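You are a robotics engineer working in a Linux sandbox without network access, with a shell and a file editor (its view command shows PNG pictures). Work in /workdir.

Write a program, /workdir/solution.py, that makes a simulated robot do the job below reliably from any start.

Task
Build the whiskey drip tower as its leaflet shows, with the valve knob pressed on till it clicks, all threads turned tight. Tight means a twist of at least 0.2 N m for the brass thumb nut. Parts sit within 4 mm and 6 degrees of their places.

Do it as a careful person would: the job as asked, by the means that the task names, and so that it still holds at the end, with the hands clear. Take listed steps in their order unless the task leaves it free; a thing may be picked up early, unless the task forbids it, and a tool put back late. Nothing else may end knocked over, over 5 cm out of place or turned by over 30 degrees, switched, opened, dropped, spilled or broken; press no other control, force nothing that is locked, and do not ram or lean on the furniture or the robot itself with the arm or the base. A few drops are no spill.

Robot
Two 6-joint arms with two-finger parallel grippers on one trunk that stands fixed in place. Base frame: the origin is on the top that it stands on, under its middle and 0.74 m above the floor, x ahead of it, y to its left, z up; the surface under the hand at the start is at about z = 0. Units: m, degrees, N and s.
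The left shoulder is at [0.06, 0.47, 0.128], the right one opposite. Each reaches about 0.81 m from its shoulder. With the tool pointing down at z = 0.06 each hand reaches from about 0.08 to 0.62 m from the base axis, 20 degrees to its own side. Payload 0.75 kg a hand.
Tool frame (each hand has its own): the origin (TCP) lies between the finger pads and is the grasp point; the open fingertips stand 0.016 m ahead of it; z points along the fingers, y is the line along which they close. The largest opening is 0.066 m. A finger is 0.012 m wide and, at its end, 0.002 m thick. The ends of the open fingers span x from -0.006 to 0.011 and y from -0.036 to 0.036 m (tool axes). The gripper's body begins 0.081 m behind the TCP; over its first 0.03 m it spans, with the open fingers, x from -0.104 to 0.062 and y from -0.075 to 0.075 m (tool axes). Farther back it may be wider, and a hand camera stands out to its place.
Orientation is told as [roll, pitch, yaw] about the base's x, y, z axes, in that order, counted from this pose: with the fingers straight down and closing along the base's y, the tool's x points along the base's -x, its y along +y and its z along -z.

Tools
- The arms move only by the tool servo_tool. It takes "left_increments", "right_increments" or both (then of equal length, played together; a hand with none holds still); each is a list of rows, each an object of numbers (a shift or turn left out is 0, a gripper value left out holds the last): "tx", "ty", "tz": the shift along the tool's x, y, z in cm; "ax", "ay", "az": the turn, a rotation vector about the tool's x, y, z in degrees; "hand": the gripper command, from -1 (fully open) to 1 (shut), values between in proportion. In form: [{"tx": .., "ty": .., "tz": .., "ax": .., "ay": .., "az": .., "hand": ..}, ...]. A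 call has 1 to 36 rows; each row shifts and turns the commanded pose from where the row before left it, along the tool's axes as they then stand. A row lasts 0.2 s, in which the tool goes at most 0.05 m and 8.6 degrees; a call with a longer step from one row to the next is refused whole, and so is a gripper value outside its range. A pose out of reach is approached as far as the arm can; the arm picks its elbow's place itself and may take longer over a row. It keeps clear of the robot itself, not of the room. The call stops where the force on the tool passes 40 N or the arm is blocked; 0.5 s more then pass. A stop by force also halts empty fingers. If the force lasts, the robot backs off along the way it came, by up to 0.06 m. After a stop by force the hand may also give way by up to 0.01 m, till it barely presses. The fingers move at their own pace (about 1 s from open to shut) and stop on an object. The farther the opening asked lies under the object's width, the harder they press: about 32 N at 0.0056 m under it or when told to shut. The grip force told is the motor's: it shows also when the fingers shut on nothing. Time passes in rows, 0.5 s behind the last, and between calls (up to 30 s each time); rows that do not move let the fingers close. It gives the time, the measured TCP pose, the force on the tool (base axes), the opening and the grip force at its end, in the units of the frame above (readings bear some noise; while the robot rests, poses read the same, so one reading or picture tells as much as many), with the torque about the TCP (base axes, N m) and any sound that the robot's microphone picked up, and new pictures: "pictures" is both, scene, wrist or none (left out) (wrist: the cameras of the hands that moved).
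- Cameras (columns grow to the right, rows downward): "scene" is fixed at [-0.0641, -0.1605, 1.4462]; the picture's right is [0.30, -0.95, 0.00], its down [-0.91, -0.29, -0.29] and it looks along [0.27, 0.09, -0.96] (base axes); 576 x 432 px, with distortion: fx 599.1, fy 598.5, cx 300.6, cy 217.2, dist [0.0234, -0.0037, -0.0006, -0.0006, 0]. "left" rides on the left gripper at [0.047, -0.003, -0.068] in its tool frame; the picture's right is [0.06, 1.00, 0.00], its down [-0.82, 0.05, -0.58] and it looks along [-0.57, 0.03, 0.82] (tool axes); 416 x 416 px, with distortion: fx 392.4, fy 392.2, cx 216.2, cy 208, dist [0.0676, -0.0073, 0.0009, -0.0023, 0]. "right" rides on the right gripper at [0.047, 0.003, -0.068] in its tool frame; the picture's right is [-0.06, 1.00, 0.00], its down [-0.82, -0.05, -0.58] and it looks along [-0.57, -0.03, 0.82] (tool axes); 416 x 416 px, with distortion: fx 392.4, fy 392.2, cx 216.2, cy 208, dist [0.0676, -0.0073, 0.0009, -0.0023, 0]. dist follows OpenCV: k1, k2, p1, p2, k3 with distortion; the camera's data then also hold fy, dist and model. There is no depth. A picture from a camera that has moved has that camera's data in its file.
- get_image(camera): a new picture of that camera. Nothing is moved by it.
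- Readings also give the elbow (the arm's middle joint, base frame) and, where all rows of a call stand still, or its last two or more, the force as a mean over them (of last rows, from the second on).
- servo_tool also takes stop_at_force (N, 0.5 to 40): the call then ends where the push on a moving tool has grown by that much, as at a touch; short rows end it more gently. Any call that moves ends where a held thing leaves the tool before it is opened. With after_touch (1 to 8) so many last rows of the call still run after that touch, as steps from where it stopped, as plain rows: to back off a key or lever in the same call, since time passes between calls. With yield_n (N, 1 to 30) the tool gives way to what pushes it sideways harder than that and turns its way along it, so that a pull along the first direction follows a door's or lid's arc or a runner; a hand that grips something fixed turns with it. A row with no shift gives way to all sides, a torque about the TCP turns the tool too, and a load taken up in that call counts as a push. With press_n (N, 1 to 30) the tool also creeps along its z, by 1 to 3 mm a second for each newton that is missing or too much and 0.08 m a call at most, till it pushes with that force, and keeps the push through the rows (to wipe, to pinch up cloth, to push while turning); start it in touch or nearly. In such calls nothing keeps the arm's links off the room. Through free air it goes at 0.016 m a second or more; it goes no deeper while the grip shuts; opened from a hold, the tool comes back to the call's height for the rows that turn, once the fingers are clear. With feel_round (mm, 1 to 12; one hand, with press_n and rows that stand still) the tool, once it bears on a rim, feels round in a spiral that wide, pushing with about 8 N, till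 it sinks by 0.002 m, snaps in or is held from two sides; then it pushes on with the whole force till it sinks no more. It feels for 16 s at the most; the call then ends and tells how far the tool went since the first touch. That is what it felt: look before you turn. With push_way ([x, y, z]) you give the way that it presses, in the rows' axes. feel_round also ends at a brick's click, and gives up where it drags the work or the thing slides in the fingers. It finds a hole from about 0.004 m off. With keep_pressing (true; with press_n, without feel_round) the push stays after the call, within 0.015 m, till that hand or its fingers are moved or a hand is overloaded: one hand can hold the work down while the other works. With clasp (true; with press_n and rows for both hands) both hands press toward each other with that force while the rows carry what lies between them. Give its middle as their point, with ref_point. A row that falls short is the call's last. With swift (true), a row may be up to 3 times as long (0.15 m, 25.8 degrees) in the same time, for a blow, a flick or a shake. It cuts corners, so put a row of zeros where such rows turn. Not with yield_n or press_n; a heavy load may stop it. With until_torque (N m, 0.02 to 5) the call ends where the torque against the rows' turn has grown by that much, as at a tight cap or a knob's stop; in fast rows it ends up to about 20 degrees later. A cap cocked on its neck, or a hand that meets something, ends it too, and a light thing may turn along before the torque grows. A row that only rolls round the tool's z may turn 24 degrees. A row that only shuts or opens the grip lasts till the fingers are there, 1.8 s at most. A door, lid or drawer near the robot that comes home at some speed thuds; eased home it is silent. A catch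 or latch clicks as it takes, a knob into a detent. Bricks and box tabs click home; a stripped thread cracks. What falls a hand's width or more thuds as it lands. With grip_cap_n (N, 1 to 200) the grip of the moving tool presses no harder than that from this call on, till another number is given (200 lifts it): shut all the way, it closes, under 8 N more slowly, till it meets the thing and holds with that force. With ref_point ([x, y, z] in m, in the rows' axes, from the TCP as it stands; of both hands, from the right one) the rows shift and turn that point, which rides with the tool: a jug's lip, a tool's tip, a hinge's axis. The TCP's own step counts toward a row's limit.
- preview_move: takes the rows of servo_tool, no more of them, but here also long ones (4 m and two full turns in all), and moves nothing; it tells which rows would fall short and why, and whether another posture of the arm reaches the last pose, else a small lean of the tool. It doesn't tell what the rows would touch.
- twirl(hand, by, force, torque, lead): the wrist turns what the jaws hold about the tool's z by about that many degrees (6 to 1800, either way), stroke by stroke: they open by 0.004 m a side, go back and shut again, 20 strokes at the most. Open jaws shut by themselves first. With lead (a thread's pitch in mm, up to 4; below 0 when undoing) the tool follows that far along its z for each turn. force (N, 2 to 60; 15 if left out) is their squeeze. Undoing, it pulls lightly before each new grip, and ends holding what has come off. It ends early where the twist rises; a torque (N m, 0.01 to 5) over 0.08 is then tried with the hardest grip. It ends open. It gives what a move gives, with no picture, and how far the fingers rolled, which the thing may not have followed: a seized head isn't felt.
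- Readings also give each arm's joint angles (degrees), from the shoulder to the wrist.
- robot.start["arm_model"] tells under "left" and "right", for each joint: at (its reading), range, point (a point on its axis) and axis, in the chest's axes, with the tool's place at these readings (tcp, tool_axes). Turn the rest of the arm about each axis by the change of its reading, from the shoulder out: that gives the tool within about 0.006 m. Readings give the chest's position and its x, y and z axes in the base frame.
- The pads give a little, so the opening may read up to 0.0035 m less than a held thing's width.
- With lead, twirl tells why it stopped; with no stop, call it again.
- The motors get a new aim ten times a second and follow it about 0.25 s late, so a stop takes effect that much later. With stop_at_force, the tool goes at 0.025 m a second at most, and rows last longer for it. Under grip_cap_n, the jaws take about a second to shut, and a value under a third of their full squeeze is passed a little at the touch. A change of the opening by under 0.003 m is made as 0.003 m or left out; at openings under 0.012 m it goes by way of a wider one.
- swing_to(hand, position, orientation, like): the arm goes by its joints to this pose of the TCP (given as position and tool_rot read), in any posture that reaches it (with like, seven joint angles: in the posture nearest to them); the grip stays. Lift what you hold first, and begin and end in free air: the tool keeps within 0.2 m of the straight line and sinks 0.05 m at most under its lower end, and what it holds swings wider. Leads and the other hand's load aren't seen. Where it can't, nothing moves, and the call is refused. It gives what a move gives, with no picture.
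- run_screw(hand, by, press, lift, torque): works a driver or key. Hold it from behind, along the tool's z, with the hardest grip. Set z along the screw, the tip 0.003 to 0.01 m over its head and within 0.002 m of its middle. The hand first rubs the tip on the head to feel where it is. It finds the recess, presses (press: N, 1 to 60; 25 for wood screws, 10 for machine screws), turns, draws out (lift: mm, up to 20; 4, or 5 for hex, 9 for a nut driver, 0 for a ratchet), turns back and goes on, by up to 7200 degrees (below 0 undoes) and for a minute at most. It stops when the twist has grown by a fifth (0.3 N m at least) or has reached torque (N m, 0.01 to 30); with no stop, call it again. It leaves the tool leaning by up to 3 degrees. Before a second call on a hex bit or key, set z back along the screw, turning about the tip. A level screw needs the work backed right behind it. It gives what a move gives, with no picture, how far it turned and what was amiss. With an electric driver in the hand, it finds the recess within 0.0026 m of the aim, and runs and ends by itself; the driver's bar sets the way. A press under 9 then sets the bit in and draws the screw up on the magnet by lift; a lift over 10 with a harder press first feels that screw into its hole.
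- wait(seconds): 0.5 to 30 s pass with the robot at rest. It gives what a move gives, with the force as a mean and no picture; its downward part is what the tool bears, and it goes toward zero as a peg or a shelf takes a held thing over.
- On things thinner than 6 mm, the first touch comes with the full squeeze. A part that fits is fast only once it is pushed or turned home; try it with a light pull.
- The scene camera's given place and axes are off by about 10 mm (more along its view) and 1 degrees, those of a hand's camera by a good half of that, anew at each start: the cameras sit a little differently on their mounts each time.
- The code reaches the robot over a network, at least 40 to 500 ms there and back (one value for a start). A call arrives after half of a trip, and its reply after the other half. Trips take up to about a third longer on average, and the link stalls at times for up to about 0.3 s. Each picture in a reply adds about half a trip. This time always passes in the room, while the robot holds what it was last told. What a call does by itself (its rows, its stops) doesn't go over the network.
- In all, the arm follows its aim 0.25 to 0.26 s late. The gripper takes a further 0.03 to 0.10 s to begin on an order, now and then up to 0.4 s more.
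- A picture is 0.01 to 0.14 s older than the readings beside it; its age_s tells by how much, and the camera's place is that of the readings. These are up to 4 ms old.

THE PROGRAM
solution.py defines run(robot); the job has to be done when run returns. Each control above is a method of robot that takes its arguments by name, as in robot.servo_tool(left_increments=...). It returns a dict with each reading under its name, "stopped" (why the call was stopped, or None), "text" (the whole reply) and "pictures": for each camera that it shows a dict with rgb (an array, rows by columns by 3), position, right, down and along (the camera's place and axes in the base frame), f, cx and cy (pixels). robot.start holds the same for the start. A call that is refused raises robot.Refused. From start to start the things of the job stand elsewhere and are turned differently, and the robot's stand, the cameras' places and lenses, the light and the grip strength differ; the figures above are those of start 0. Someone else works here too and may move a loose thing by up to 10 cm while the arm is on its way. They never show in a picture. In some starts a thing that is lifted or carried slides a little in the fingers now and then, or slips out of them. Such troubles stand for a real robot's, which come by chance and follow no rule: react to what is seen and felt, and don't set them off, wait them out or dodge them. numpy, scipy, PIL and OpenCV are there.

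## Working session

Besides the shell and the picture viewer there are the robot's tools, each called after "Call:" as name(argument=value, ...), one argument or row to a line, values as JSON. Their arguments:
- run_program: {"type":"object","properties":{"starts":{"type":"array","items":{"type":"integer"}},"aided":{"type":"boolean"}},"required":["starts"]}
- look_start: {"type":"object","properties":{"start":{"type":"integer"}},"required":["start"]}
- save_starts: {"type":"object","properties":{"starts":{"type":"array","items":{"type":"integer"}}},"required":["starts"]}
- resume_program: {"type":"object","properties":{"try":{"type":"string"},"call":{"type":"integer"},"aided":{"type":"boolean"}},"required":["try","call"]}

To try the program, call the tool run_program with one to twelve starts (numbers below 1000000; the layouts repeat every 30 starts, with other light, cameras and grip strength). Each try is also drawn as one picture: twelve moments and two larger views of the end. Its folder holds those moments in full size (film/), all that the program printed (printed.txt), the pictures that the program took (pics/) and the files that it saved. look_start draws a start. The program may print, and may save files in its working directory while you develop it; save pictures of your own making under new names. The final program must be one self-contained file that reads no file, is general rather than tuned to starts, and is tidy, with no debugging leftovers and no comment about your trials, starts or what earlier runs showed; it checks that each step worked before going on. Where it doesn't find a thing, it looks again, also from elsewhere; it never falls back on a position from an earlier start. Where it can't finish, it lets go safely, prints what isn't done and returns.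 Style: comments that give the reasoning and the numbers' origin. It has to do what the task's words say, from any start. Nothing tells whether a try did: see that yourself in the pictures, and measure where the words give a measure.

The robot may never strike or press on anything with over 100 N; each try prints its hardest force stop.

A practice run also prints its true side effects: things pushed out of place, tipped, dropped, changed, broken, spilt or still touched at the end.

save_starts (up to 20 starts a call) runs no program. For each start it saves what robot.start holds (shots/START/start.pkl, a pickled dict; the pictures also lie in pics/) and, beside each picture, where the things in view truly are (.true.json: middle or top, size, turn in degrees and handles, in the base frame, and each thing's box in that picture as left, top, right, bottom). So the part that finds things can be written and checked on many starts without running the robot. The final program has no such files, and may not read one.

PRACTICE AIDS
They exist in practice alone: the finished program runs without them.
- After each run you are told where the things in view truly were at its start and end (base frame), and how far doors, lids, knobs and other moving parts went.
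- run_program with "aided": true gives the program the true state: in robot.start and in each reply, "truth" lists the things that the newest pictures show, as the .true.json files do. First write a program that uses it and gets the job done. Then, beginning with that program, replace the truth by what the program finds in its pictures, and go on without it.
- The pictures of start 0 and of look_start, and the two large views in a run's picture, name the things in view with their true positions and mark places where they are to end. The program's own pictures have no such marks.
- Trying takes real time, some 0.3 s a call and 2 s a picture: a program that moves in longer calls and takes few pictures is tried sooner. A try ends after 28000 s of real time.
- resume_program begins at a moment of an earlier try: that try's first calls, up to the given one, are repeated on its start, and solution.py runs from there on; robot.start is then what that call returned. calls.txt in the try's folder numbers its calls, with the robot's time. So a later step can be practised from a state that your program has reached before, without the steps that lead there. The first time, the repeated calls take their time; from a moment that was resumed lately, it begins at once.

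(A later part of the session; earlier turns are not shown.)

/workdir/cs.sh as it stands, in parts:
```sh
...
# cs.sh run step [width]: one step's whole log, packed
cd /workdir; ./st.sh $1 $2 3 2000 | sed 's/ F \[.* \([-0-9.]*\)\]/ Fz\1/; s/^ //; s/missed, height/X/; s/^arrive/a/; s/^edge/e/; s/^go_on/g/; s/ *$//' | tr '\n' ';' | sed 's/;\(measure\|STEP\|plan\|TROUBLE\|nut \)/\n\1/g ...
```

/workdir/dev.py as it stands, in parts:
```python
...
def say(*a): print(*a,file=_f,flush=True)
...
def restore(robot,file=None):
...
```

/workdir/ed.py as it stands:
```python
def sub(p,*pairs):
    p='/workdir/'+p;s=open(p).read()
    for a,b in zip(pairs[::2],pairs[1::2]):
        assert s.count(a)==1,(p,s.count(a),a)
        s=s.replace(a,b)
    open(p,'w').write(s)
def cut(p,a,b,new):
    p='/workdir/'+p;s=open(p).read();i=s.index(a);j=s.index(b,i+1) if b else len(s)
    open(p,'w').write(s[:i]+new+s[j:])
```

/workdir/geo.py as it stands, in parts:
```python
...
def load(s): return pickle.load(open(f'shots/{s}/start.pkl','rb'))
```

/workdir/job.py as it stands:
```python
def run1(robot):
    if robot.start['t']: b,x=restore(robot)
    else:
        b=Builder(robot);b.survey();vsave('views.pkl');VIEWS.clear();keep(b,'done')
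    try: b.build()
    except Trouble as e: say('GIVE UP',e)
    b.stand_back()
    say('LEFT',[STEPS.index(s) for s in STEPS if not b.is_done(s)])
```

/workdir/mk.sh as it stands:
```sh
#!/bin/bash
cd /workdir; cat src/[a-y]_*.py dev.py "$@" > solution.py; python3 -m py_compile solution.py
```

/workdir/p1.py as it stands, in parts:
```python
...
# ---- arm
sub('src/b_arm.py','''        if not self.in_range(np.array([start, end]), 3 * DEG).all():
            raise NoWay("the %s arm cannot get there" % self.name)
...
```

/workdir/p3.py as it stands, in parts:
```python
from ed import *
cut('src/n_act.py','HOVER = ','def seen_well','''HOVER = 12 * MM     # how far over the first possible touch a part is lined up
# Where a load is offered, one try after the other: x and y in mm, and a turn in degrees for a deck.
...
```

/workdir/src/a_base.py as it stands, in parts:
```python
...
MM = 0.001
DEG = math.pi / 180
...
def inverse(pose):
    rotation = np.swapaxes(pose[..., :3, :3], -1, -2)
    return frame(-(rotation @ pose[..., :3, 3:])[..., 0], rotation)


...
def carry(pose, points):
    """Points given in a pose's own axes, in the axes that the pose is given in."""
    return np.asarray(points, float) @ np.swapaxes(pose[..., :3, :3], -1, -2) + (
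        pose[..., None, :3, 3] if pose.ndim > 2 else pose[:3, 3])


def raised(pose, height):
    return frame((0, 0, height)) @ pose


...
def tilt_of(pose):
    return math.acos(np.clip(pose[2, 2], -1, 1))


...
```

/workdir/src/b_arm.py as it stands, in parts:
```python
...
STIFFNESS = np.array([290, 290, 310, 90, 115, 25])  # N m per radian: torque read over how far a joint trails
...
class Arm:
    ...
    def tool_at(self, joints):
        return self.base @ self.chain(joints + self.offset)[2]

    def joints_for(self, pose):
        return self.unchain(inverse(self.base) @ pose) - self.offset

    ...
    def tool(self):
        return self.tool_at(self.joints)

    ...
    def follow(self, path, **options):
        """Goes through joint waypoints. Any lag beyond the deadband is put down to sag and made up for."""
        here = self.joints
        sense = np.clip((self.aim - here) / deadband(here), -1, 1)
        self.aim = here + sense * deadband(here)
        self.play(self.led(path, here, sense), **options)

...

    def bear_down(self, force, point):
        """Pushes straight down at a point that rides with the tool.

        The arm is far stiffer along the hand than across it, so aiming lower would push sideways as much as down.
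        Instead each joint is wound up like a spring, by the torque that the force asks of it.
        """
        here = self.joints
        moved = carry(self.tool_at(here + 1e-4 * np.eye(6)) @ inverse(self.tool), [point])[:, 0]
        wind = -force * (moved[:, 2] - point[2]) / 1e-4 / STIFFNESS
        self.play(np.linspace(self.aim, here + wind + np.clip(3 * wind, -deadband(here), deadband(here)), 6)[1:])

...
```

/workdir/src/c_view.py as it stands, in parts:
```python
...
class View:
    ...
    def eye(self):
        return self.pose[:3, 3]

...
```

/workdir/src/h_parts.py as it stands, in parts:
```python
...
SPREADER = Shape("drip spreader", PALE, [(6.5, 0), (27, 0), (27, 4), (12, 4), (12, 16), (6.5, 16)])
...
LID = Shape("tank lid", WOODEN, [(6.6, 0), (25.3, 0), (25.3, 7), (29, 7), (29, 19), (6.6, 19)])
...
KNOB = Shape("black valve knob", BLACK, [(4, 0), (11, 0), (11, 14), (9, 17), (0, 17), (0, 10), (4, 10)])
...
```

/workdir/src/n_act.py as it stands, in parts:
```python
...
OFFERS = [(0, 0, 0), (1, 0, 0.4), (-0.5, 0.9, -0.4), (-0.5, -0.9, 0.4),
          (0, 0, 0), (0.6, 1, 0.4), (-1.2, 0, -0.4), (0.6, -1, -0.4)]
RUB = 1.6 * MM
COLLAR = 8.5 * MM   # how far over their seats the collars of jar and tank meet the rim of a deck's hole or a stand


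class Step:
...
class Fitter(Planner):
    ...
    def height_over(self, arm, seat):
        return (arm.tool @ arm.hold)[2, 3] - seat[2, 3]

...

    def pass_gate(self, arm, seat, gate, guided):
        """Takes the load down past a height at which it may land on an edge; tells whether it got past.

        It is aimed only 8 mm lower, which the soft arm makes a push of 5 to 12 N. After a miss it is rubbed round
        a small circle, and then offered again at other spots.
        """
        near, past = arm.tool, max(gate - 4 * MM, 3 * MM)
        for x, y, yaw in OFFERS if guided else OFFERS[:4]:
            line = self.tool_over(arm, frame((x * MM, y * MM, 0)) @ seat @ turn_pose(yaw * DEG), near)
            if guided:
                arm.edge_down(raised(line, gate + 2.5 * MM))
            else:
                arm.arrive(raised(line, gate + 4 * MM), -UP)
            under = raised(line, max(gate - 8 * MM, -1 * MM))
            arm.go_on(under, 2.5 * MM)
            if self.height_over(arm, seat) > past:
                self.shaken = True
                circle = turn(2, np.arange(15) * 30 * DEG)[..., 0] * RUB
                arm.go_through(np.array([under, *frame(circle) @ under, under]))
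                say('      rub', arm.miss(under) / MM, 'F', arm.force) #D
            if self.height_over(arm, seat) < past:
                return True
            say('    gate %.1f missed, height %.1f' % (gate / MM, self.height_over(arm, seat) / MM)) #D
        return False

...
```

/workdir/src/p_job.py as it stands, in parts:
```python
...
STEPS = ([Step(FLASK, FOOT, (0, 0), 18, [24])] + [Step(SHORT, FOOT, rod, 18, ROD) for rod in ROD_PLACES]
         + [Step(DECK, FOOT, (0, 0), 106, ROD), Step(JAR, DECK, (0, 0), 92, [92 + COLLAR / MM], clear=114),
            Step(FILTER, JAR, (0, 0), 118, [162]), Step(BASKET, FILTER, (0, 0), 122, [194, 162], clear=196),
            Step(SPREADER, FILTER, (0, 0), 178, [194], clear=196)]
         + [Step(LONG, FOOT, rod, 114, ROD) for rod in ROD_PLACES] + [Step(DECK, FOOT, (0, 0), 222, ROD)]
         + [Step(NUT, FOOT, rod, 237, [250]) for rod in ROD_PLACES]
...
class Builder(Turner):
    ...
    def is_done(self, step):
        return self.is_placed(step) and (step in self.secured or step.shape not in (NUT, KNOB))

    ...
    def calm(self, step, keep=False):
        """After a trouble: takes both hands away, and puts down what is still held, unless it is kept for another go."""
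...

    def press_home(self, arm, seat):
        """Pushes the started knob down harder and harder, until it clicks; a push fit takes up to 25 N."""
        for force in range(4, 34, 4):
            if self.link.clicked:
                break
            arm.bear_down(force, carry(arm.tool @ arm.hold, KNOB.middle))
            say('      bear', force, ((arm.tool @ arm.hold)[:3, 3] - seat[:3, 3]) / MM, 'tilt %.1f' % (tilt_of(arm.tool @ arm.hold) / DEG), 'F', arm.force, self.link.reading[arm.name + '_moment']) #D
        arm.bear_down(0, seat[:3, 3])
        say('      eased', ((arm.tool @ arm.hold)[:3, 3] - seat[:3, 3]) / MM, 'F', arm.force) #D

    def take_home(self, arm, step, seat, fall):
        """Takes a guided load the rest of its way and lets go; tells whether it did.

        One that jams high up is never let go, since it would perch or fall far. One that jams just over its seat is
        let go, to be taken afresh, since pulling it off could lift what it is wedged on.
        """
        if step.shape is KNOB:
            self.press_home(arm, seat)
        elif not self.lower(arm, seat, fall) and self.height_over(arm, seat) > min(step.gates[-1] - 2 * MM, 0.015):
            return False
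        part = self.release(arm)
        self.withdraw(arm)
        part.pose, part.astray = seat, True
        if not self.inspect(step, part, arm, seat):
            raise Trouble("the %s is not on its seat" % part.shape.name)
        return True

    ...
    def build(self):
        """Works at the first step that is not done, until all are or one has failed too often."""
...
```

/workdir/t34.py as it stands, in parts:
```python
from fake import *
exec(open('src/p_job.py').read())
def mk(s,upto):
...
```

```bash
cd /workdir && ls -d */04[0-4]_* 2>/dev/null | head -40; cat st.sh cs.sh lg.sh; for d in $(ls -d */04[0-2]_*); do echo "$d: $(awk '/^STEP 8 /{f=1} /^STEP 9 /{f=0} f' $d/log.txt | grep -E 'missed|lowered|TROUBLE' | sed 's/ *gate //; s/missed, height//' | head -12 | tr '\n' ';' | cut -c1-230)"; done
```

```text
runs/040_start60
runs/040_start61
runs/040_start62
runs/040_start63
runs/040_start64
runs/040_start65
runs/040_start67
runs/040_start68
runs/040_start69
runs/040_start70
runs/040_start73
runs/040_start77
runs/041_start101
runs/041_start102
runs/041_start104
runs/041_start105
runs/041_start106
runs/041_start108
runs/041_start109
runs/041_start110
runs/041_start111
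runs/041_start112
runs/041_start113
runs/041_start96
runs/042_start0
runs/043_start68
runs/044_start68
#!/bin/bash
# st.sh run step [level] [maxlines]: the log of one step
cd /workdir; ./lg.sh $1 ${3:-2} | awk -v s=$2 '/^STEP/{on=($2==s)} on' | grep -v '^== keep\|^ found' | sed 's/; the commanded pose.*//; s/\([0-9]\.[0-9]\)[0-9]\([] ]\)/\1\2/g; s/\[ /[/g; s/ \]/]/g' | cut -c1-150 | head -${4:-40}
#!/bin/bash
# cs.sh run step [width]: one step's whole log, packed
cd /workdir; ./st.sh $1 $2 3 2000 | sed 's/ F \[.* \([-0-9.]*\)\]/ Fz\1/; s/^ //; s/missed, height/X/; s/^arrive/a/; s/^edge/e/; s/^go_on/g/; s/ *$//' | tr '\n' ';' | sed 's/;\(measure\|STEP\|plan\|TROUBLE\|nut \)/\n\1/g; s/\(gate[^;]*\);/\1\n/g' | cut -c1-${3:-330}; echo
#!/bin/bash
# lg.sh runprefix [level]: 1 = steps and troubles, 2 = + measurements, 3 = all
for d in /workdir/runs/$1*; do echo "#### $(basename $d)"
case ${2:-1} in
1) grep -E '^(STEP|  TROUBLE|Traceback|  File|[A-Za-z<].*(Error|Trouble|NoWay)|END|calibrate|foot|  plan.*(RELAY|fall 0\.))|!! ' $d/log.txt | grep -v 'since the first touch' | awk '/^STEP/{s=$2" "$3" "$4" "$NF; next} {if(s){printf "[%s]\n",s; s=""} print} END{if(s)printf "last [%s]\n",s}' | cut -c1-210;;
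2) grep -vE '^      (arrive|go_on|travel)|^   found' $d/log.txt | tr '\n' '~' | sed 's/~      \[\([0-9]*\)\]/ #\1/g' | tr '~' '\n' | sed 's/  */ /g' | cut -c1-200;;
3) cat $d/log.txt | tr '\n' '~' | sed 's/~      \[\([0-9]*\)\]/ #\1/g' | tr '~' '\n' | sed 's/  */ /g' | cut -c1-200;;
esac; done
runs/040_start60: 
runs/040_start61:    lowered to 0.3;
runs/040_start62:    lowered to 0.4;
runs/040_start63: 
runs/040_start64: 
runs/040_start65:    lowered to 1.5;
runs/040_start67:    lowered to 0.9;
runs/040_start68:    lowered to 6.9;   lowered to 5.8;  TROUBLE the drip spreader is not on its seat;   lowered to 5.3;   lowered to 4.7;  TROUBLE the drip spreader is not on its seat;   lowered to 5.3;   lowered to 3.5;  TROUBLE the drip spreader 
runs/040_start69: 
runs/040_start70: 
runs/040_start73:    lowered to -0.2;
runs/040_start77: 
runs/041_start101: 
runs/041_start102:    lowered to 1.9;
runs/041_start104:    lowered to 3.5;  TROUBLE the drip spreader is not on its seat;   lowered to 3.7;  TROUBLE the drip spreader is not on its seat;   lowered to 4.5;  TROUBLE the drip spreader is not on its seat;18.0  16.0;18.0  16.3;18.0  15.8;18
runs/041_start105:    lowered to 4.0;  TROUBLE the drip spreader is not on its seat;   lowered to 1.5;  TROUBLE the drip spreader is not on its seat;   lowered to 2.3;  TROUBLE the drip spreader is not on its seat;   lowered to 3.2;  TROUBLE the dri
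runs/041_start106: 18.0  16.8;   lowered to 4.4;  TROUBLE the drip spreader is not on its seat;   lowered to 4.1;  TROUBLE the drip spreader is not on its seat;18.0  18.0;   lowered to 5.0;  TROUBLE the drip spreader is not on its seat;   lowered to
runs/041_start108:    lowered to 2.1;
runs/041_start109:    lowered to 2.9;
runs/041_start110:    lowered to 2.6;
runs/041_start111:    lowered to 1.3;
runs/041_start112:   TROUBLE the fingers did not close on the drip spreader as they should;  TROUBLE the fingers did not close on the drip spreader as they should;  TROUBLE the fingers did not close on the drip spreader as they should;  TROUBLE the 
runs/041_start113:   TROUBLE the fingers did not close on the drip spreader as they should;   lowered to 0.7;
runs/041_start96: 18.0  15.4;   lowered to 1.3;
runs/042_start0: 
```

```bash
cd /workdir && ./cs.sh 041_start104 8 260 | head -40; cat runs/044_start68/log.txt | grep -vE 'arrive|travel' | cut -c1-170 | tail -32
```

```text
STEP 8 drip spreader t=1357;tower [-0.1 0.0 0.] yaw 0.0 1749
plan spreader right lean -44 w 24.0 cost 0.5 fall 0.0 from [536.3 -429.8 5.5];refit [0.4 -0.1 -0.2] z 5.3 tilt 12.5 score 0.7 0.7 #47;refit [-0.5 -0.0 1.0] z 6.3 tilt 13.0 score 0.8 0.8 #48;a [1.9 0.7 5.8];a [0.4 -0.0 0.8];a [-0.8 -0.0 0.3];g [0.2 -0.7 -0.1] F
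measure: load-entry [-0.9 -0.8 11.9] tilt [0.3 -0.0] seat moved [1.4 -0.1 0.2] scores 0.7 0.7 [64, -60, -140] #50;a [0.2 0.4 -1.3];g [-1.6 -0.3 -2.5] Fz4.4;lowered to 3.5;inspect [-0.2 0.1 -0.0] tilt 0.3 score 0.1 #51;inspect [3.6 3.0 -2.1] tilt 3.5 score 0.3 
TROUBLE the drip spreader is not on its seat
STEP 8 drip spreader t=1450;tower [-0.2 -1.5 0.] yaw -0.1 1972;inspect [0.5 -4.4 0.8] tilt 2.4 score 0.4 #53
plan spreader left lean -44 w 24.0 cost 0.8 fall 0.0 from [390.7 7.9 191.1];refit [0.0 -0.7 -0.6] z 190.4 tilt 7.0 score 0.7 0.7 #54;refit [-0.3 0.3 0.3] z 190.8 tilt 7.0 score 0.8 0.8 #55;a [0.6 -0.7 4.9];a [-0.8 1.3 -3.4];a [1.5 -0.3 -0.7];a [0.9 1.1 -0.9];g
measure: load-entry [-0.2 -0.6 11.9] tilt [0.1 0.0] seat moved [0.2 -0.1 -0.2] scores 0.7 0.6 [-108, 60, -20] #57;a [0.0 0.0 0.5];g [-0.5 0.2 -2.7] Fz2.2;lowered to 3.7;inspect [3.6 1.1 2.3] tilt 2.4 score 0.3 #58;inspect [3.7 -0.4 1.2] tilt 1.6 score 0.3 #59
TROUBLE the drip spreader is not on its seat
STEP 8 drip spreader t=1576;tower [-0.0 0.2 0.] yaw 0.0 1952;inspect [0.8 -2.0 1.6] tilt 1.7 score 0.3 #60
plan spreader right lean 31 w 24.0 cost 0.7 fall 0.0 from [390.8 8.8 191.3];refit [-0.1 0.4 -0.2] z 191.1 tilt 0.6 score 0.7 0.7 #61;refit [-0.6 -0.3 0.1] z 191.3 tilt 1.1 score 0.7 0.7 #62;a [1.9 -3.2 4.6];a [0.2 -0.1 0.2];g [0.6 0.2 0.6] Fz0.8;gripped 22.2 3
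measure: load-entry [-0.2 -0.5 11.4] tilt [0.4 -0.1] seat moved [-0.7 0.9 -0.8] scores 0.7 0.5 [180, -60, -140] #64;a [-0.4 -0.6 0.9];a [0.3 0.7 0.3];a [-2.2 0.5 0.4];a [0.5 -0.8 -0.4];g [-0.8 0.9 -3.5] Fz2.1;lowered to 4.5;inspect [2.6 0.5 4.5] tilt 3.7 score
TROUBLE the drip spreader is not on its seat
STEP 8 drip spreader t=1701;tower [0.0 -0.2 0.] yaw -0.0 1991;inspect [0.5 -2.0 2.1] tilt 1.6 score 0.3 #67
plan spreader left lean 38 w 24.0 cost 0.7 fall 0.0 from [390.0 9.5 192.0];refit [-0.0 -0.7 -0.7] z 191.3 tilt 0.2 score 0.7 0.7 #68;refit [-0.3 0.9 0.5] z 191.9 tilt 0.5 score 0.7 0.7 #69;a [-0.2 3.4 11.4];a [-0.3 -0.1 1.2];a [-0.6 -0.7 0.6];a [0.1 -0.2 -0.0]
measure: load-entry [0.3 -0.2 15.1] tilt [0.2 -0.8] seat moved [0.3 0.2 -1.9] scores 0.7 0.5 [-150, 60, -20] #71;tower [-0.0 0.7 0.] yaw -0.0 1802
measure: load-entry [0.4 -1.3 15.4] tilt [0. -0.9] seat moved [0.2 0.6 -2.1] scores 0.7 0.5 [-150, 140, 40] #72;a [0.4 0.4 1.5];g [0.2 -0.1 -5.0] Fz2.9;gate 18.0 X 16.0
a [-0.5 -0.3 -0.6];g [-0.2 -0.5 -5.2] Fz2.4;rub [-1.4 1.5 -5.2] Fz3.7;gate 18.0 X 16.3
a [1.1 0.1 5.2];a [0.3 0.6 0.2];a [0.5 -0.8 0.1];a [-0.2 0.0 0.3];g [-0.0 0.3 -4.7] Fz2.8;rub [-0.0 0.6 -4.7] Fz1.1;gate 18.0 X 15.8
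a [-0.8 0.6 5.9];a [0.8 0.1 -0.5];a [-0.2 -0.0 -0.1];g [0.0 0.2 -4.3] Fz3.8;rub [-0.6 1.1 -4.7] Fz1.4;gate 18.0 X 15.8
in hand [-0.4 0.0 0.7] [0.1 0.0 0.1] score 0.7 0.7 0 #73;a [-1.2 1.5 1.6];a [0.2 -0.4 -0.1]
measure: load-entry [-0.4 0.2 12.6] tilt [0.2 -0.1] seat moved [0.3 0.0 -0.5] scores 0.7 0.5 [-140, 60, -20] #74;a [0.4 0.1 -0.4];g [-0.2 -0.1 -2.4] Fz0.8;lowered to 3.5;

grip h 6.6 [-0.16 -0.36] F [-1.3  1.2  1.9] [array([0.17, 2.21, 6.73]), array([ -3.47,   0.81, -55.99])]
      go_on [1.86 0.57 4.78] F [-4.   4.8 -2.9]
      [6]
up h 13.1 [ 0.17 -0.4 ] F [-4.   4.8 -2.9] [array([-1.42,  1.54, 13.66]), array([ -2.44,   1.27, -49.12])]
      go_on [ 0.89  1.4  -7.39] F [ 3.7 -5.2  6.1]
      [7]
down h 6.4 [-0.67  0.73] F [ 3.7 -5.2  6.1] [array([-1.07,  0.57,  6.58]), array([ -4.09,  -0.19, -55.98])]
      [8]
twist8 h 4.8 [-0.39  0.66] F [ 4.1 -4.6  4.1] [array([-1.15,  0.34,  5.01]), array([ -3.18,   0.14, -55.96])]
      [9]
tilt2_0 h 4.8 [-0.49 -2.03] F [-5.4  6.3  1.7] [array([0.2 , 0.81, 4.72]), array([ -3.2 ,   0.34, -55.84])]
      [10]
tilt2_1 h 4.4 [1.98 0.52] F [-3.5  4.7  2.8] [array([-0.04,  1.27,  5.08]), array([ -3.22,   0.39, -55.98])]
      [11]
tilt2_2 h 4.4 [-0.3   3.02] F [ 3.4 -4.4  3.8] [array([-0.24,  1.63,  4.66]), array([ -2.85,   1.32, -55.96])]
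      [12]
tilt2_3 h 4.0 [-2.81  0.69] F [ 4.8 -4.9  4.9] [array([0.14, 0.99, 3.58]), array([ -2.74,   0.42, -55.99])]
      [13]
tilt5_0 h 3.3 [-0.66 -4.27] F [-2.6  4.   1.9] [array([-1.01,  1.91,  2.98]), array([ -2.56,   1.01, -55.98])]
      [14]
tilt5_1 h 3.0 [4.48 0.61] F [-4.2  5.   2. ] [array([-2.5 ,  1.61,  2.31]), array([ -2.88,   1.46, -55.96])]
      [15]
tilt5_2 h 2.6 [-0.46  5.11] F [ 4.7 -5.3  3.6] [array([-0.76,  1.54,  2.89]), array([ -2.16,   1.37, -55.87])]
      [16]
tilt5_3 h 2.4 [-5.24  0.53] F [ 4.1 -4.4  3.9] [array([-0.33,  0.97,  2.65]), array([ -3.12,   0.  , -56.04])]
      [17]
bear8 h 1.1 [-0.47  0.05] F [-1.7  1.8 10.2] [array([-1.29,  1.02,  0.95]), array([ -2.38,   0.91, -55.7 ])]
      [18]
bear12 h -0.4 [-0.34  0.  ] F [ 0.1  1.  13.9] [array([-1.95,  1.45, -0.06]), array([ -3.38,   0.68, -56.38])]
      [19]
end h -0.1 [-0.33  0.01] F [ 1.  -2.7  1.1] [array([-1.51,  1.1 ,  0.07]), array([ -3.63,   0.37, -56.29])]
END t=1357 real 208
```

```bash
cd /workdir && cp -r src src_bak6 && cat > e1.py <<'EOF'
from ed import *
sub('src/b_arm.py','''    def bear_down(self, force, point):
        """Pushes straight down at a point that rides with the tool.
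''','''    def bear_down(self, force, pose):
        """Pushes the load straight down at its middle, from a pose at or next to the tool's own.
''','''        here = self.joints
        moved = carry(self.tool_at(here + 1e-4 * np.eye(6)) @ inverse(self.tool), [point])[:, 0]
        wind = -force * (moved[:, 2] - point[2]) / 1e-4 / STIFFNESS
''','''        here = self.joints_for(pose)
        postures = np.vstack([here, here + 1e-4 * np.eye(6)])
        heights = carry(self.tool_at(postures) @ self.hold, [self.load.shape.middle])[:, 0, 2]
        wind = -force * (heights[1:] - heights[0]) / 1e-4 / STIFFNESS
''')
sub('src/n_act.py','''    def pass_gate(self, arm, seat, gate, guided):
''','''    def push(self, arm, seat, until, most):
        """Pushes a tight load down, with 4 N more each time that it hardly gives, until it clicks or is `until` over
        its seat."""
        force, line = 4, raised(arm.tool, -self.height_over(arm, seat))
        while force <= most and (height := self.height_over(arm, seat)) > until and not self.link.clicked:
            arm.bear_down(force, raised(line, height))
            say('      bear', force, ((arm.tool @ arm.hold)[:3, 3] - seat[:3, 3]) / MM, 'tilt %.1f' % (tilt_of(arm.tool @ arm.hold) / DEG), 'F', arm.force) #D
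            if self.height_over(arm, seat) > height - 1.2 * MM:
                force += 4
        arm.bear_down(0, arm.tool)

    def pass_gate(self, arm, seat, gate, guided):
''','''        a small circle, and then offered again at other spots.
''','''        a small circle, pushed if it may be a tight fit, and then offered again at other spots.
''','''        for x, y, yaw in OFFERS if guided else OFFERS[:4]:
''','''        for count, (x, y, yaw) in enumerate(OFFERS if guided else OFFERS[:4]):
''','''            if self.height_over(arm, seat) < past:
                return True
''','''            if self.height_over(arm, seat) > past and gate < 0.02 and count >= PUSHED_FROM.get(arm.load.shape, np.inf):
                self.push(arm, seat, past, 16 if count == 0 else 24)
            if self.height_over(arm, seat) < past:
                return True
''','''RUB = 1.6 * MM
''','''RUB = 1.6 * MM
# The parts that may sit tight, and after how many offers they are pushed; the spreader often binds on its stem.
PUSHED_FROM = {SPREADER: 0, KNOB: 2, LID: 3}
''')
cut('src/p_job.py','    def press_home(self','    def take_home(self','')
sub('src/p_job.py','''        if step.shape is KNOB:
            self.press_home(arm, seat)
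''','''        if step.shape in (KNOB, SPREADER):
            # A push fit takes up to 25 N. Only its click tells that the knob is home.
            self.push(arm, seat, -0.01 if step.shape is KNOB else 0.5 * MM, 32 if step.shape is KNOB else 24)
''')
EOF
PYTHONPATH=. python3 e1.py && cat ed.py && grep -n "def take_home" -B3 -A22 src/p_job.py | cut -c1-140; ls runs/041_start104/ck_done7* runs/041_start105/ck_done7* runs/041_start108/ck_done7*
```

```text
def sub(p,*pairs):
    p='/workdir/'+p;s=open(p).read()
    for a,b in zip(pairs[::2],pairs[1::2]):
        assert s.count(a)==1,(p,s.count(a),a)
        s=s.replace(a,b)
    open(p,'w').write(s)
def cut(p,a,b,new):
    p='/workdir/'+p;s=open(p).read();i=s.index(a);j=s.index(b,i+1) if b else len(s)
    open(p,'w').write(s[:i]+new+s[j:])
162-            raise Trouble("the knob sits on its stem but has not clicked")
163-        self.secured.add(step)
164-
165:    def take_home(self, arm, step, seat, fall):
166-        """Takes a guided load the rest of its way and lets go; tells whether it did.
167-
168-        One that jams high up is never let go, since it would perch or fall far. One that jams just over its seat is
169-        let go, to be taken afresh, since pulling it off could lift what it is wedged on.
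170-        """
171-        if step.shape in (KNOB, SPREADER):
172-            # A push fit takes up to 25 N. Only its click tells that the knob is home.
173-            self.push(arm, seat, -0.01 if step.shape is KNOB else 0.5 * MM, 32 if step.shape is KNOB else 24)
174-        elif not self.lower(arm, seat, fall) and self.height_over(arm, seat) > min(step.gates[-1] - 2 * MM, 0.015):
175-            return False
176-        part = self.release(arm)
177-        self.withdraw(arm)
178-        part.pose, part.astray = seat, True
179-        if not self.inspect(step, part, arm, seat):
180-            raise Trouble("the %s is not on its seat" % part.shape.name)
181-        return True
182-
183-    def carry_on(self, arm, step, fall):
184-        """If the part just gripped was caught on the way to its seat, takes it on from there; tells whether it did."""
185-        pose, seat = arm.load.pose, self.seat_of(step)
186-        x, y, height = pose[:3, 3] - seat[:3, 3]
187-        return (math.hypot(x, y) < 5 * MM and -4 * MM < height < step.clear - MM and tilt_of(pose) < 10 * DEG
runs/041_start104/ck_done7_1357.0.pkl
runs/041_start105/ck_done7_1014.7.pkl
runs/041_start108/ck_done7_982.0.pkl
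```

```bash
cd /workdir && cat > j3.py <<'EOF'
LAST=9
def run1(robot):
    b,x=restore(robot,'../040_start68/ck_trouble_1235.1.pkl')
    step=STEPS[8];b.calm(step)
    b.build()
    say('LEFT',[STEPS.index(s) for s in STEPS if not b.is_done(s)])
EOF
./mk.sh j3.py && python3 chk.py | tail -5
```

```text
unused local onward choose
unused local trouble build
unknown attrs ['GRAIN', 'Refused', 'as_matrix', 'as_rotvec', 'cholesky', 'default_rng', 'detectAndCompute', 'distance', 'elements', 'get_image', 'inv', 'knnMatch', 'norm', 'normal', 'pt', 'queryIdx', 'random', 'reduce', 'solve', 'start', 'svd', 'trainIdx', 'x']
unused []
lines 2561 long 18
```

Call:
resume_program(
  try="040_start68",
  call=601,
)

```text
start 68: the program ran to its end; ended at 1322 s after 38 calls; force stops 0; side effects: none; picture: runs/045_start68/film.png
truly, at the start (base frame, m): tower foot middle [0.381, 0.018, 0.125], turned -77.0 degrees; catch flask middle [0.371, -0.329, 0.042], turned 47.0 degrees; short copper spacer middle [0.275, 0.175, 0.052], turned -90.0 degrees; long black spacer middle [0.325, 0.2, 0.062], turned -90.0 degrees; short copper spacer middle [0.275, 0.225, 0.052], turned -90.0 degrees; long black spacer middle [0.325, 0.25, 0.062], turned -90.0 degrees; short copper spacer middle [0.275, 0.275, 0.052], turned -90.0 degrees; long black spacer middle [0.325, 0.3, 0.062], turned -90.0 degrees; walnut tower deck middle [0.458, 0.366, 0.024], turned -90.0 degrees; walnut tower deck middle [0.458, 0.214, 0.024], turned -90.0 degrees; clear spice jar middle [0.39, -0.17, 0.045], turned -90.0 degrees; stem filter middle [0.095, -0.124, 0.039], turned 119.0 degrees; spice basket middle [0.253, -0.364, 0.036], turned 91.0 degrees; drip spreader middle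 [0.492, -0.398, 0.016], turned 144.0 degrees; amber whiskey tank middle [0.154, 0.061, 0.041], turned -67.0 degrees; valve rod middle [0.49, -0.27, 0.057], turned -90.0 degrees
truly, at the end (base frame, m): tower foot middle [0.381, 0.018, 0.125], turned -77.0 degrees; long black spacer middle [0.325, 0.2, 0.062], turned -90.0 degrees; short copper spacer middle [0.325, 0.061, 0.062], turned 129.0 degrees; long black spacer middle [0.325, 0.25, 0.062], turned -90.0 degrees; short copper spacer middle [0.35, -0.046, 0.062], turned -137.0 degrees; long black spacer middle [0.325, 0.3, 0.062], turned -90.0 degrees; walnut tower deck middle [0.384, 0.019, 0.11], turned -76.0 degrees; walnut tower deck middle [0.458, 0.214, 0.024], turned -90.0 degrees; clear spice jar middle [0.375, 0.019, 0.127], turned -9.0 degrees; stem filter middle [0.375, 0.019, 0.157], turned -3.0 degrees; spice basket middle [0.375, 0.019, 0.15], turned -135.0 degrees; drip spreader middle [0.375, 0.019, 0.186], turned -163.0 degrees; amber whiskey tank middle [0.154, 0.061, 0.041], turned -67.0 degrees; valve rod middle [0.49, -0.27, 0.057], turned -90.0 degrees; tank lid middle [0.367, -0.419, 0.018], turned -73.0 degrees; brass thumb nut middle [0.36, 0.236, 0.016], turned -179.0 degrees
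```

```bash
cd /workdir && grep -E 'bear' runs/045_start68/log.txt; for d in runs/041_* runs/040_start68; do grep '== keep' $d/log.txt | tail -1; done; ./mk.sh job.py
```

```text
      bear 4 [-0.62  0.13  6.9 ] tilt 0.3 F [-0.7  1.   6. ]
      bear 8 [-0.94  0.63  3.7 ] tilt 0.7 F [-1.8  2.5  7.7]
      bear 8 [-0.84  0.43  3.4 ] tilt 0.7 F [ 1.8 -1.9 12.7]
      bear 12 [-0.56 -0.32 -0.2 ] tilt 0.5 F [-0.1 -1.5 12.9]
== keep trouble 2413.4 cpu 485 real 6455
== keep done12 1644.6 cpu 88 real 2681
== keep trouble 1700.7 cpu 118 real 2738
== keep done9 1647.1 cpu 82 real 2905
== keep trouble 1897.6 cpu 86 real 3248
== keep trouble 1766.6 cpu 392 real 6468
== keep done12 1441.6 cpu 78 real 2429
== keep done12 1649.5 cpu 87 real 3037
== keep done12 1601.4 cpu 80 real 2814
== keep done12 1829.5 cpu 91 real 3038
== keep done12 1514.9 cpu 79 real 2391
== keep done12 1406.7 cpu 86 real 2309
== keep trouble 4218.0 cpu 229 real 7835
```

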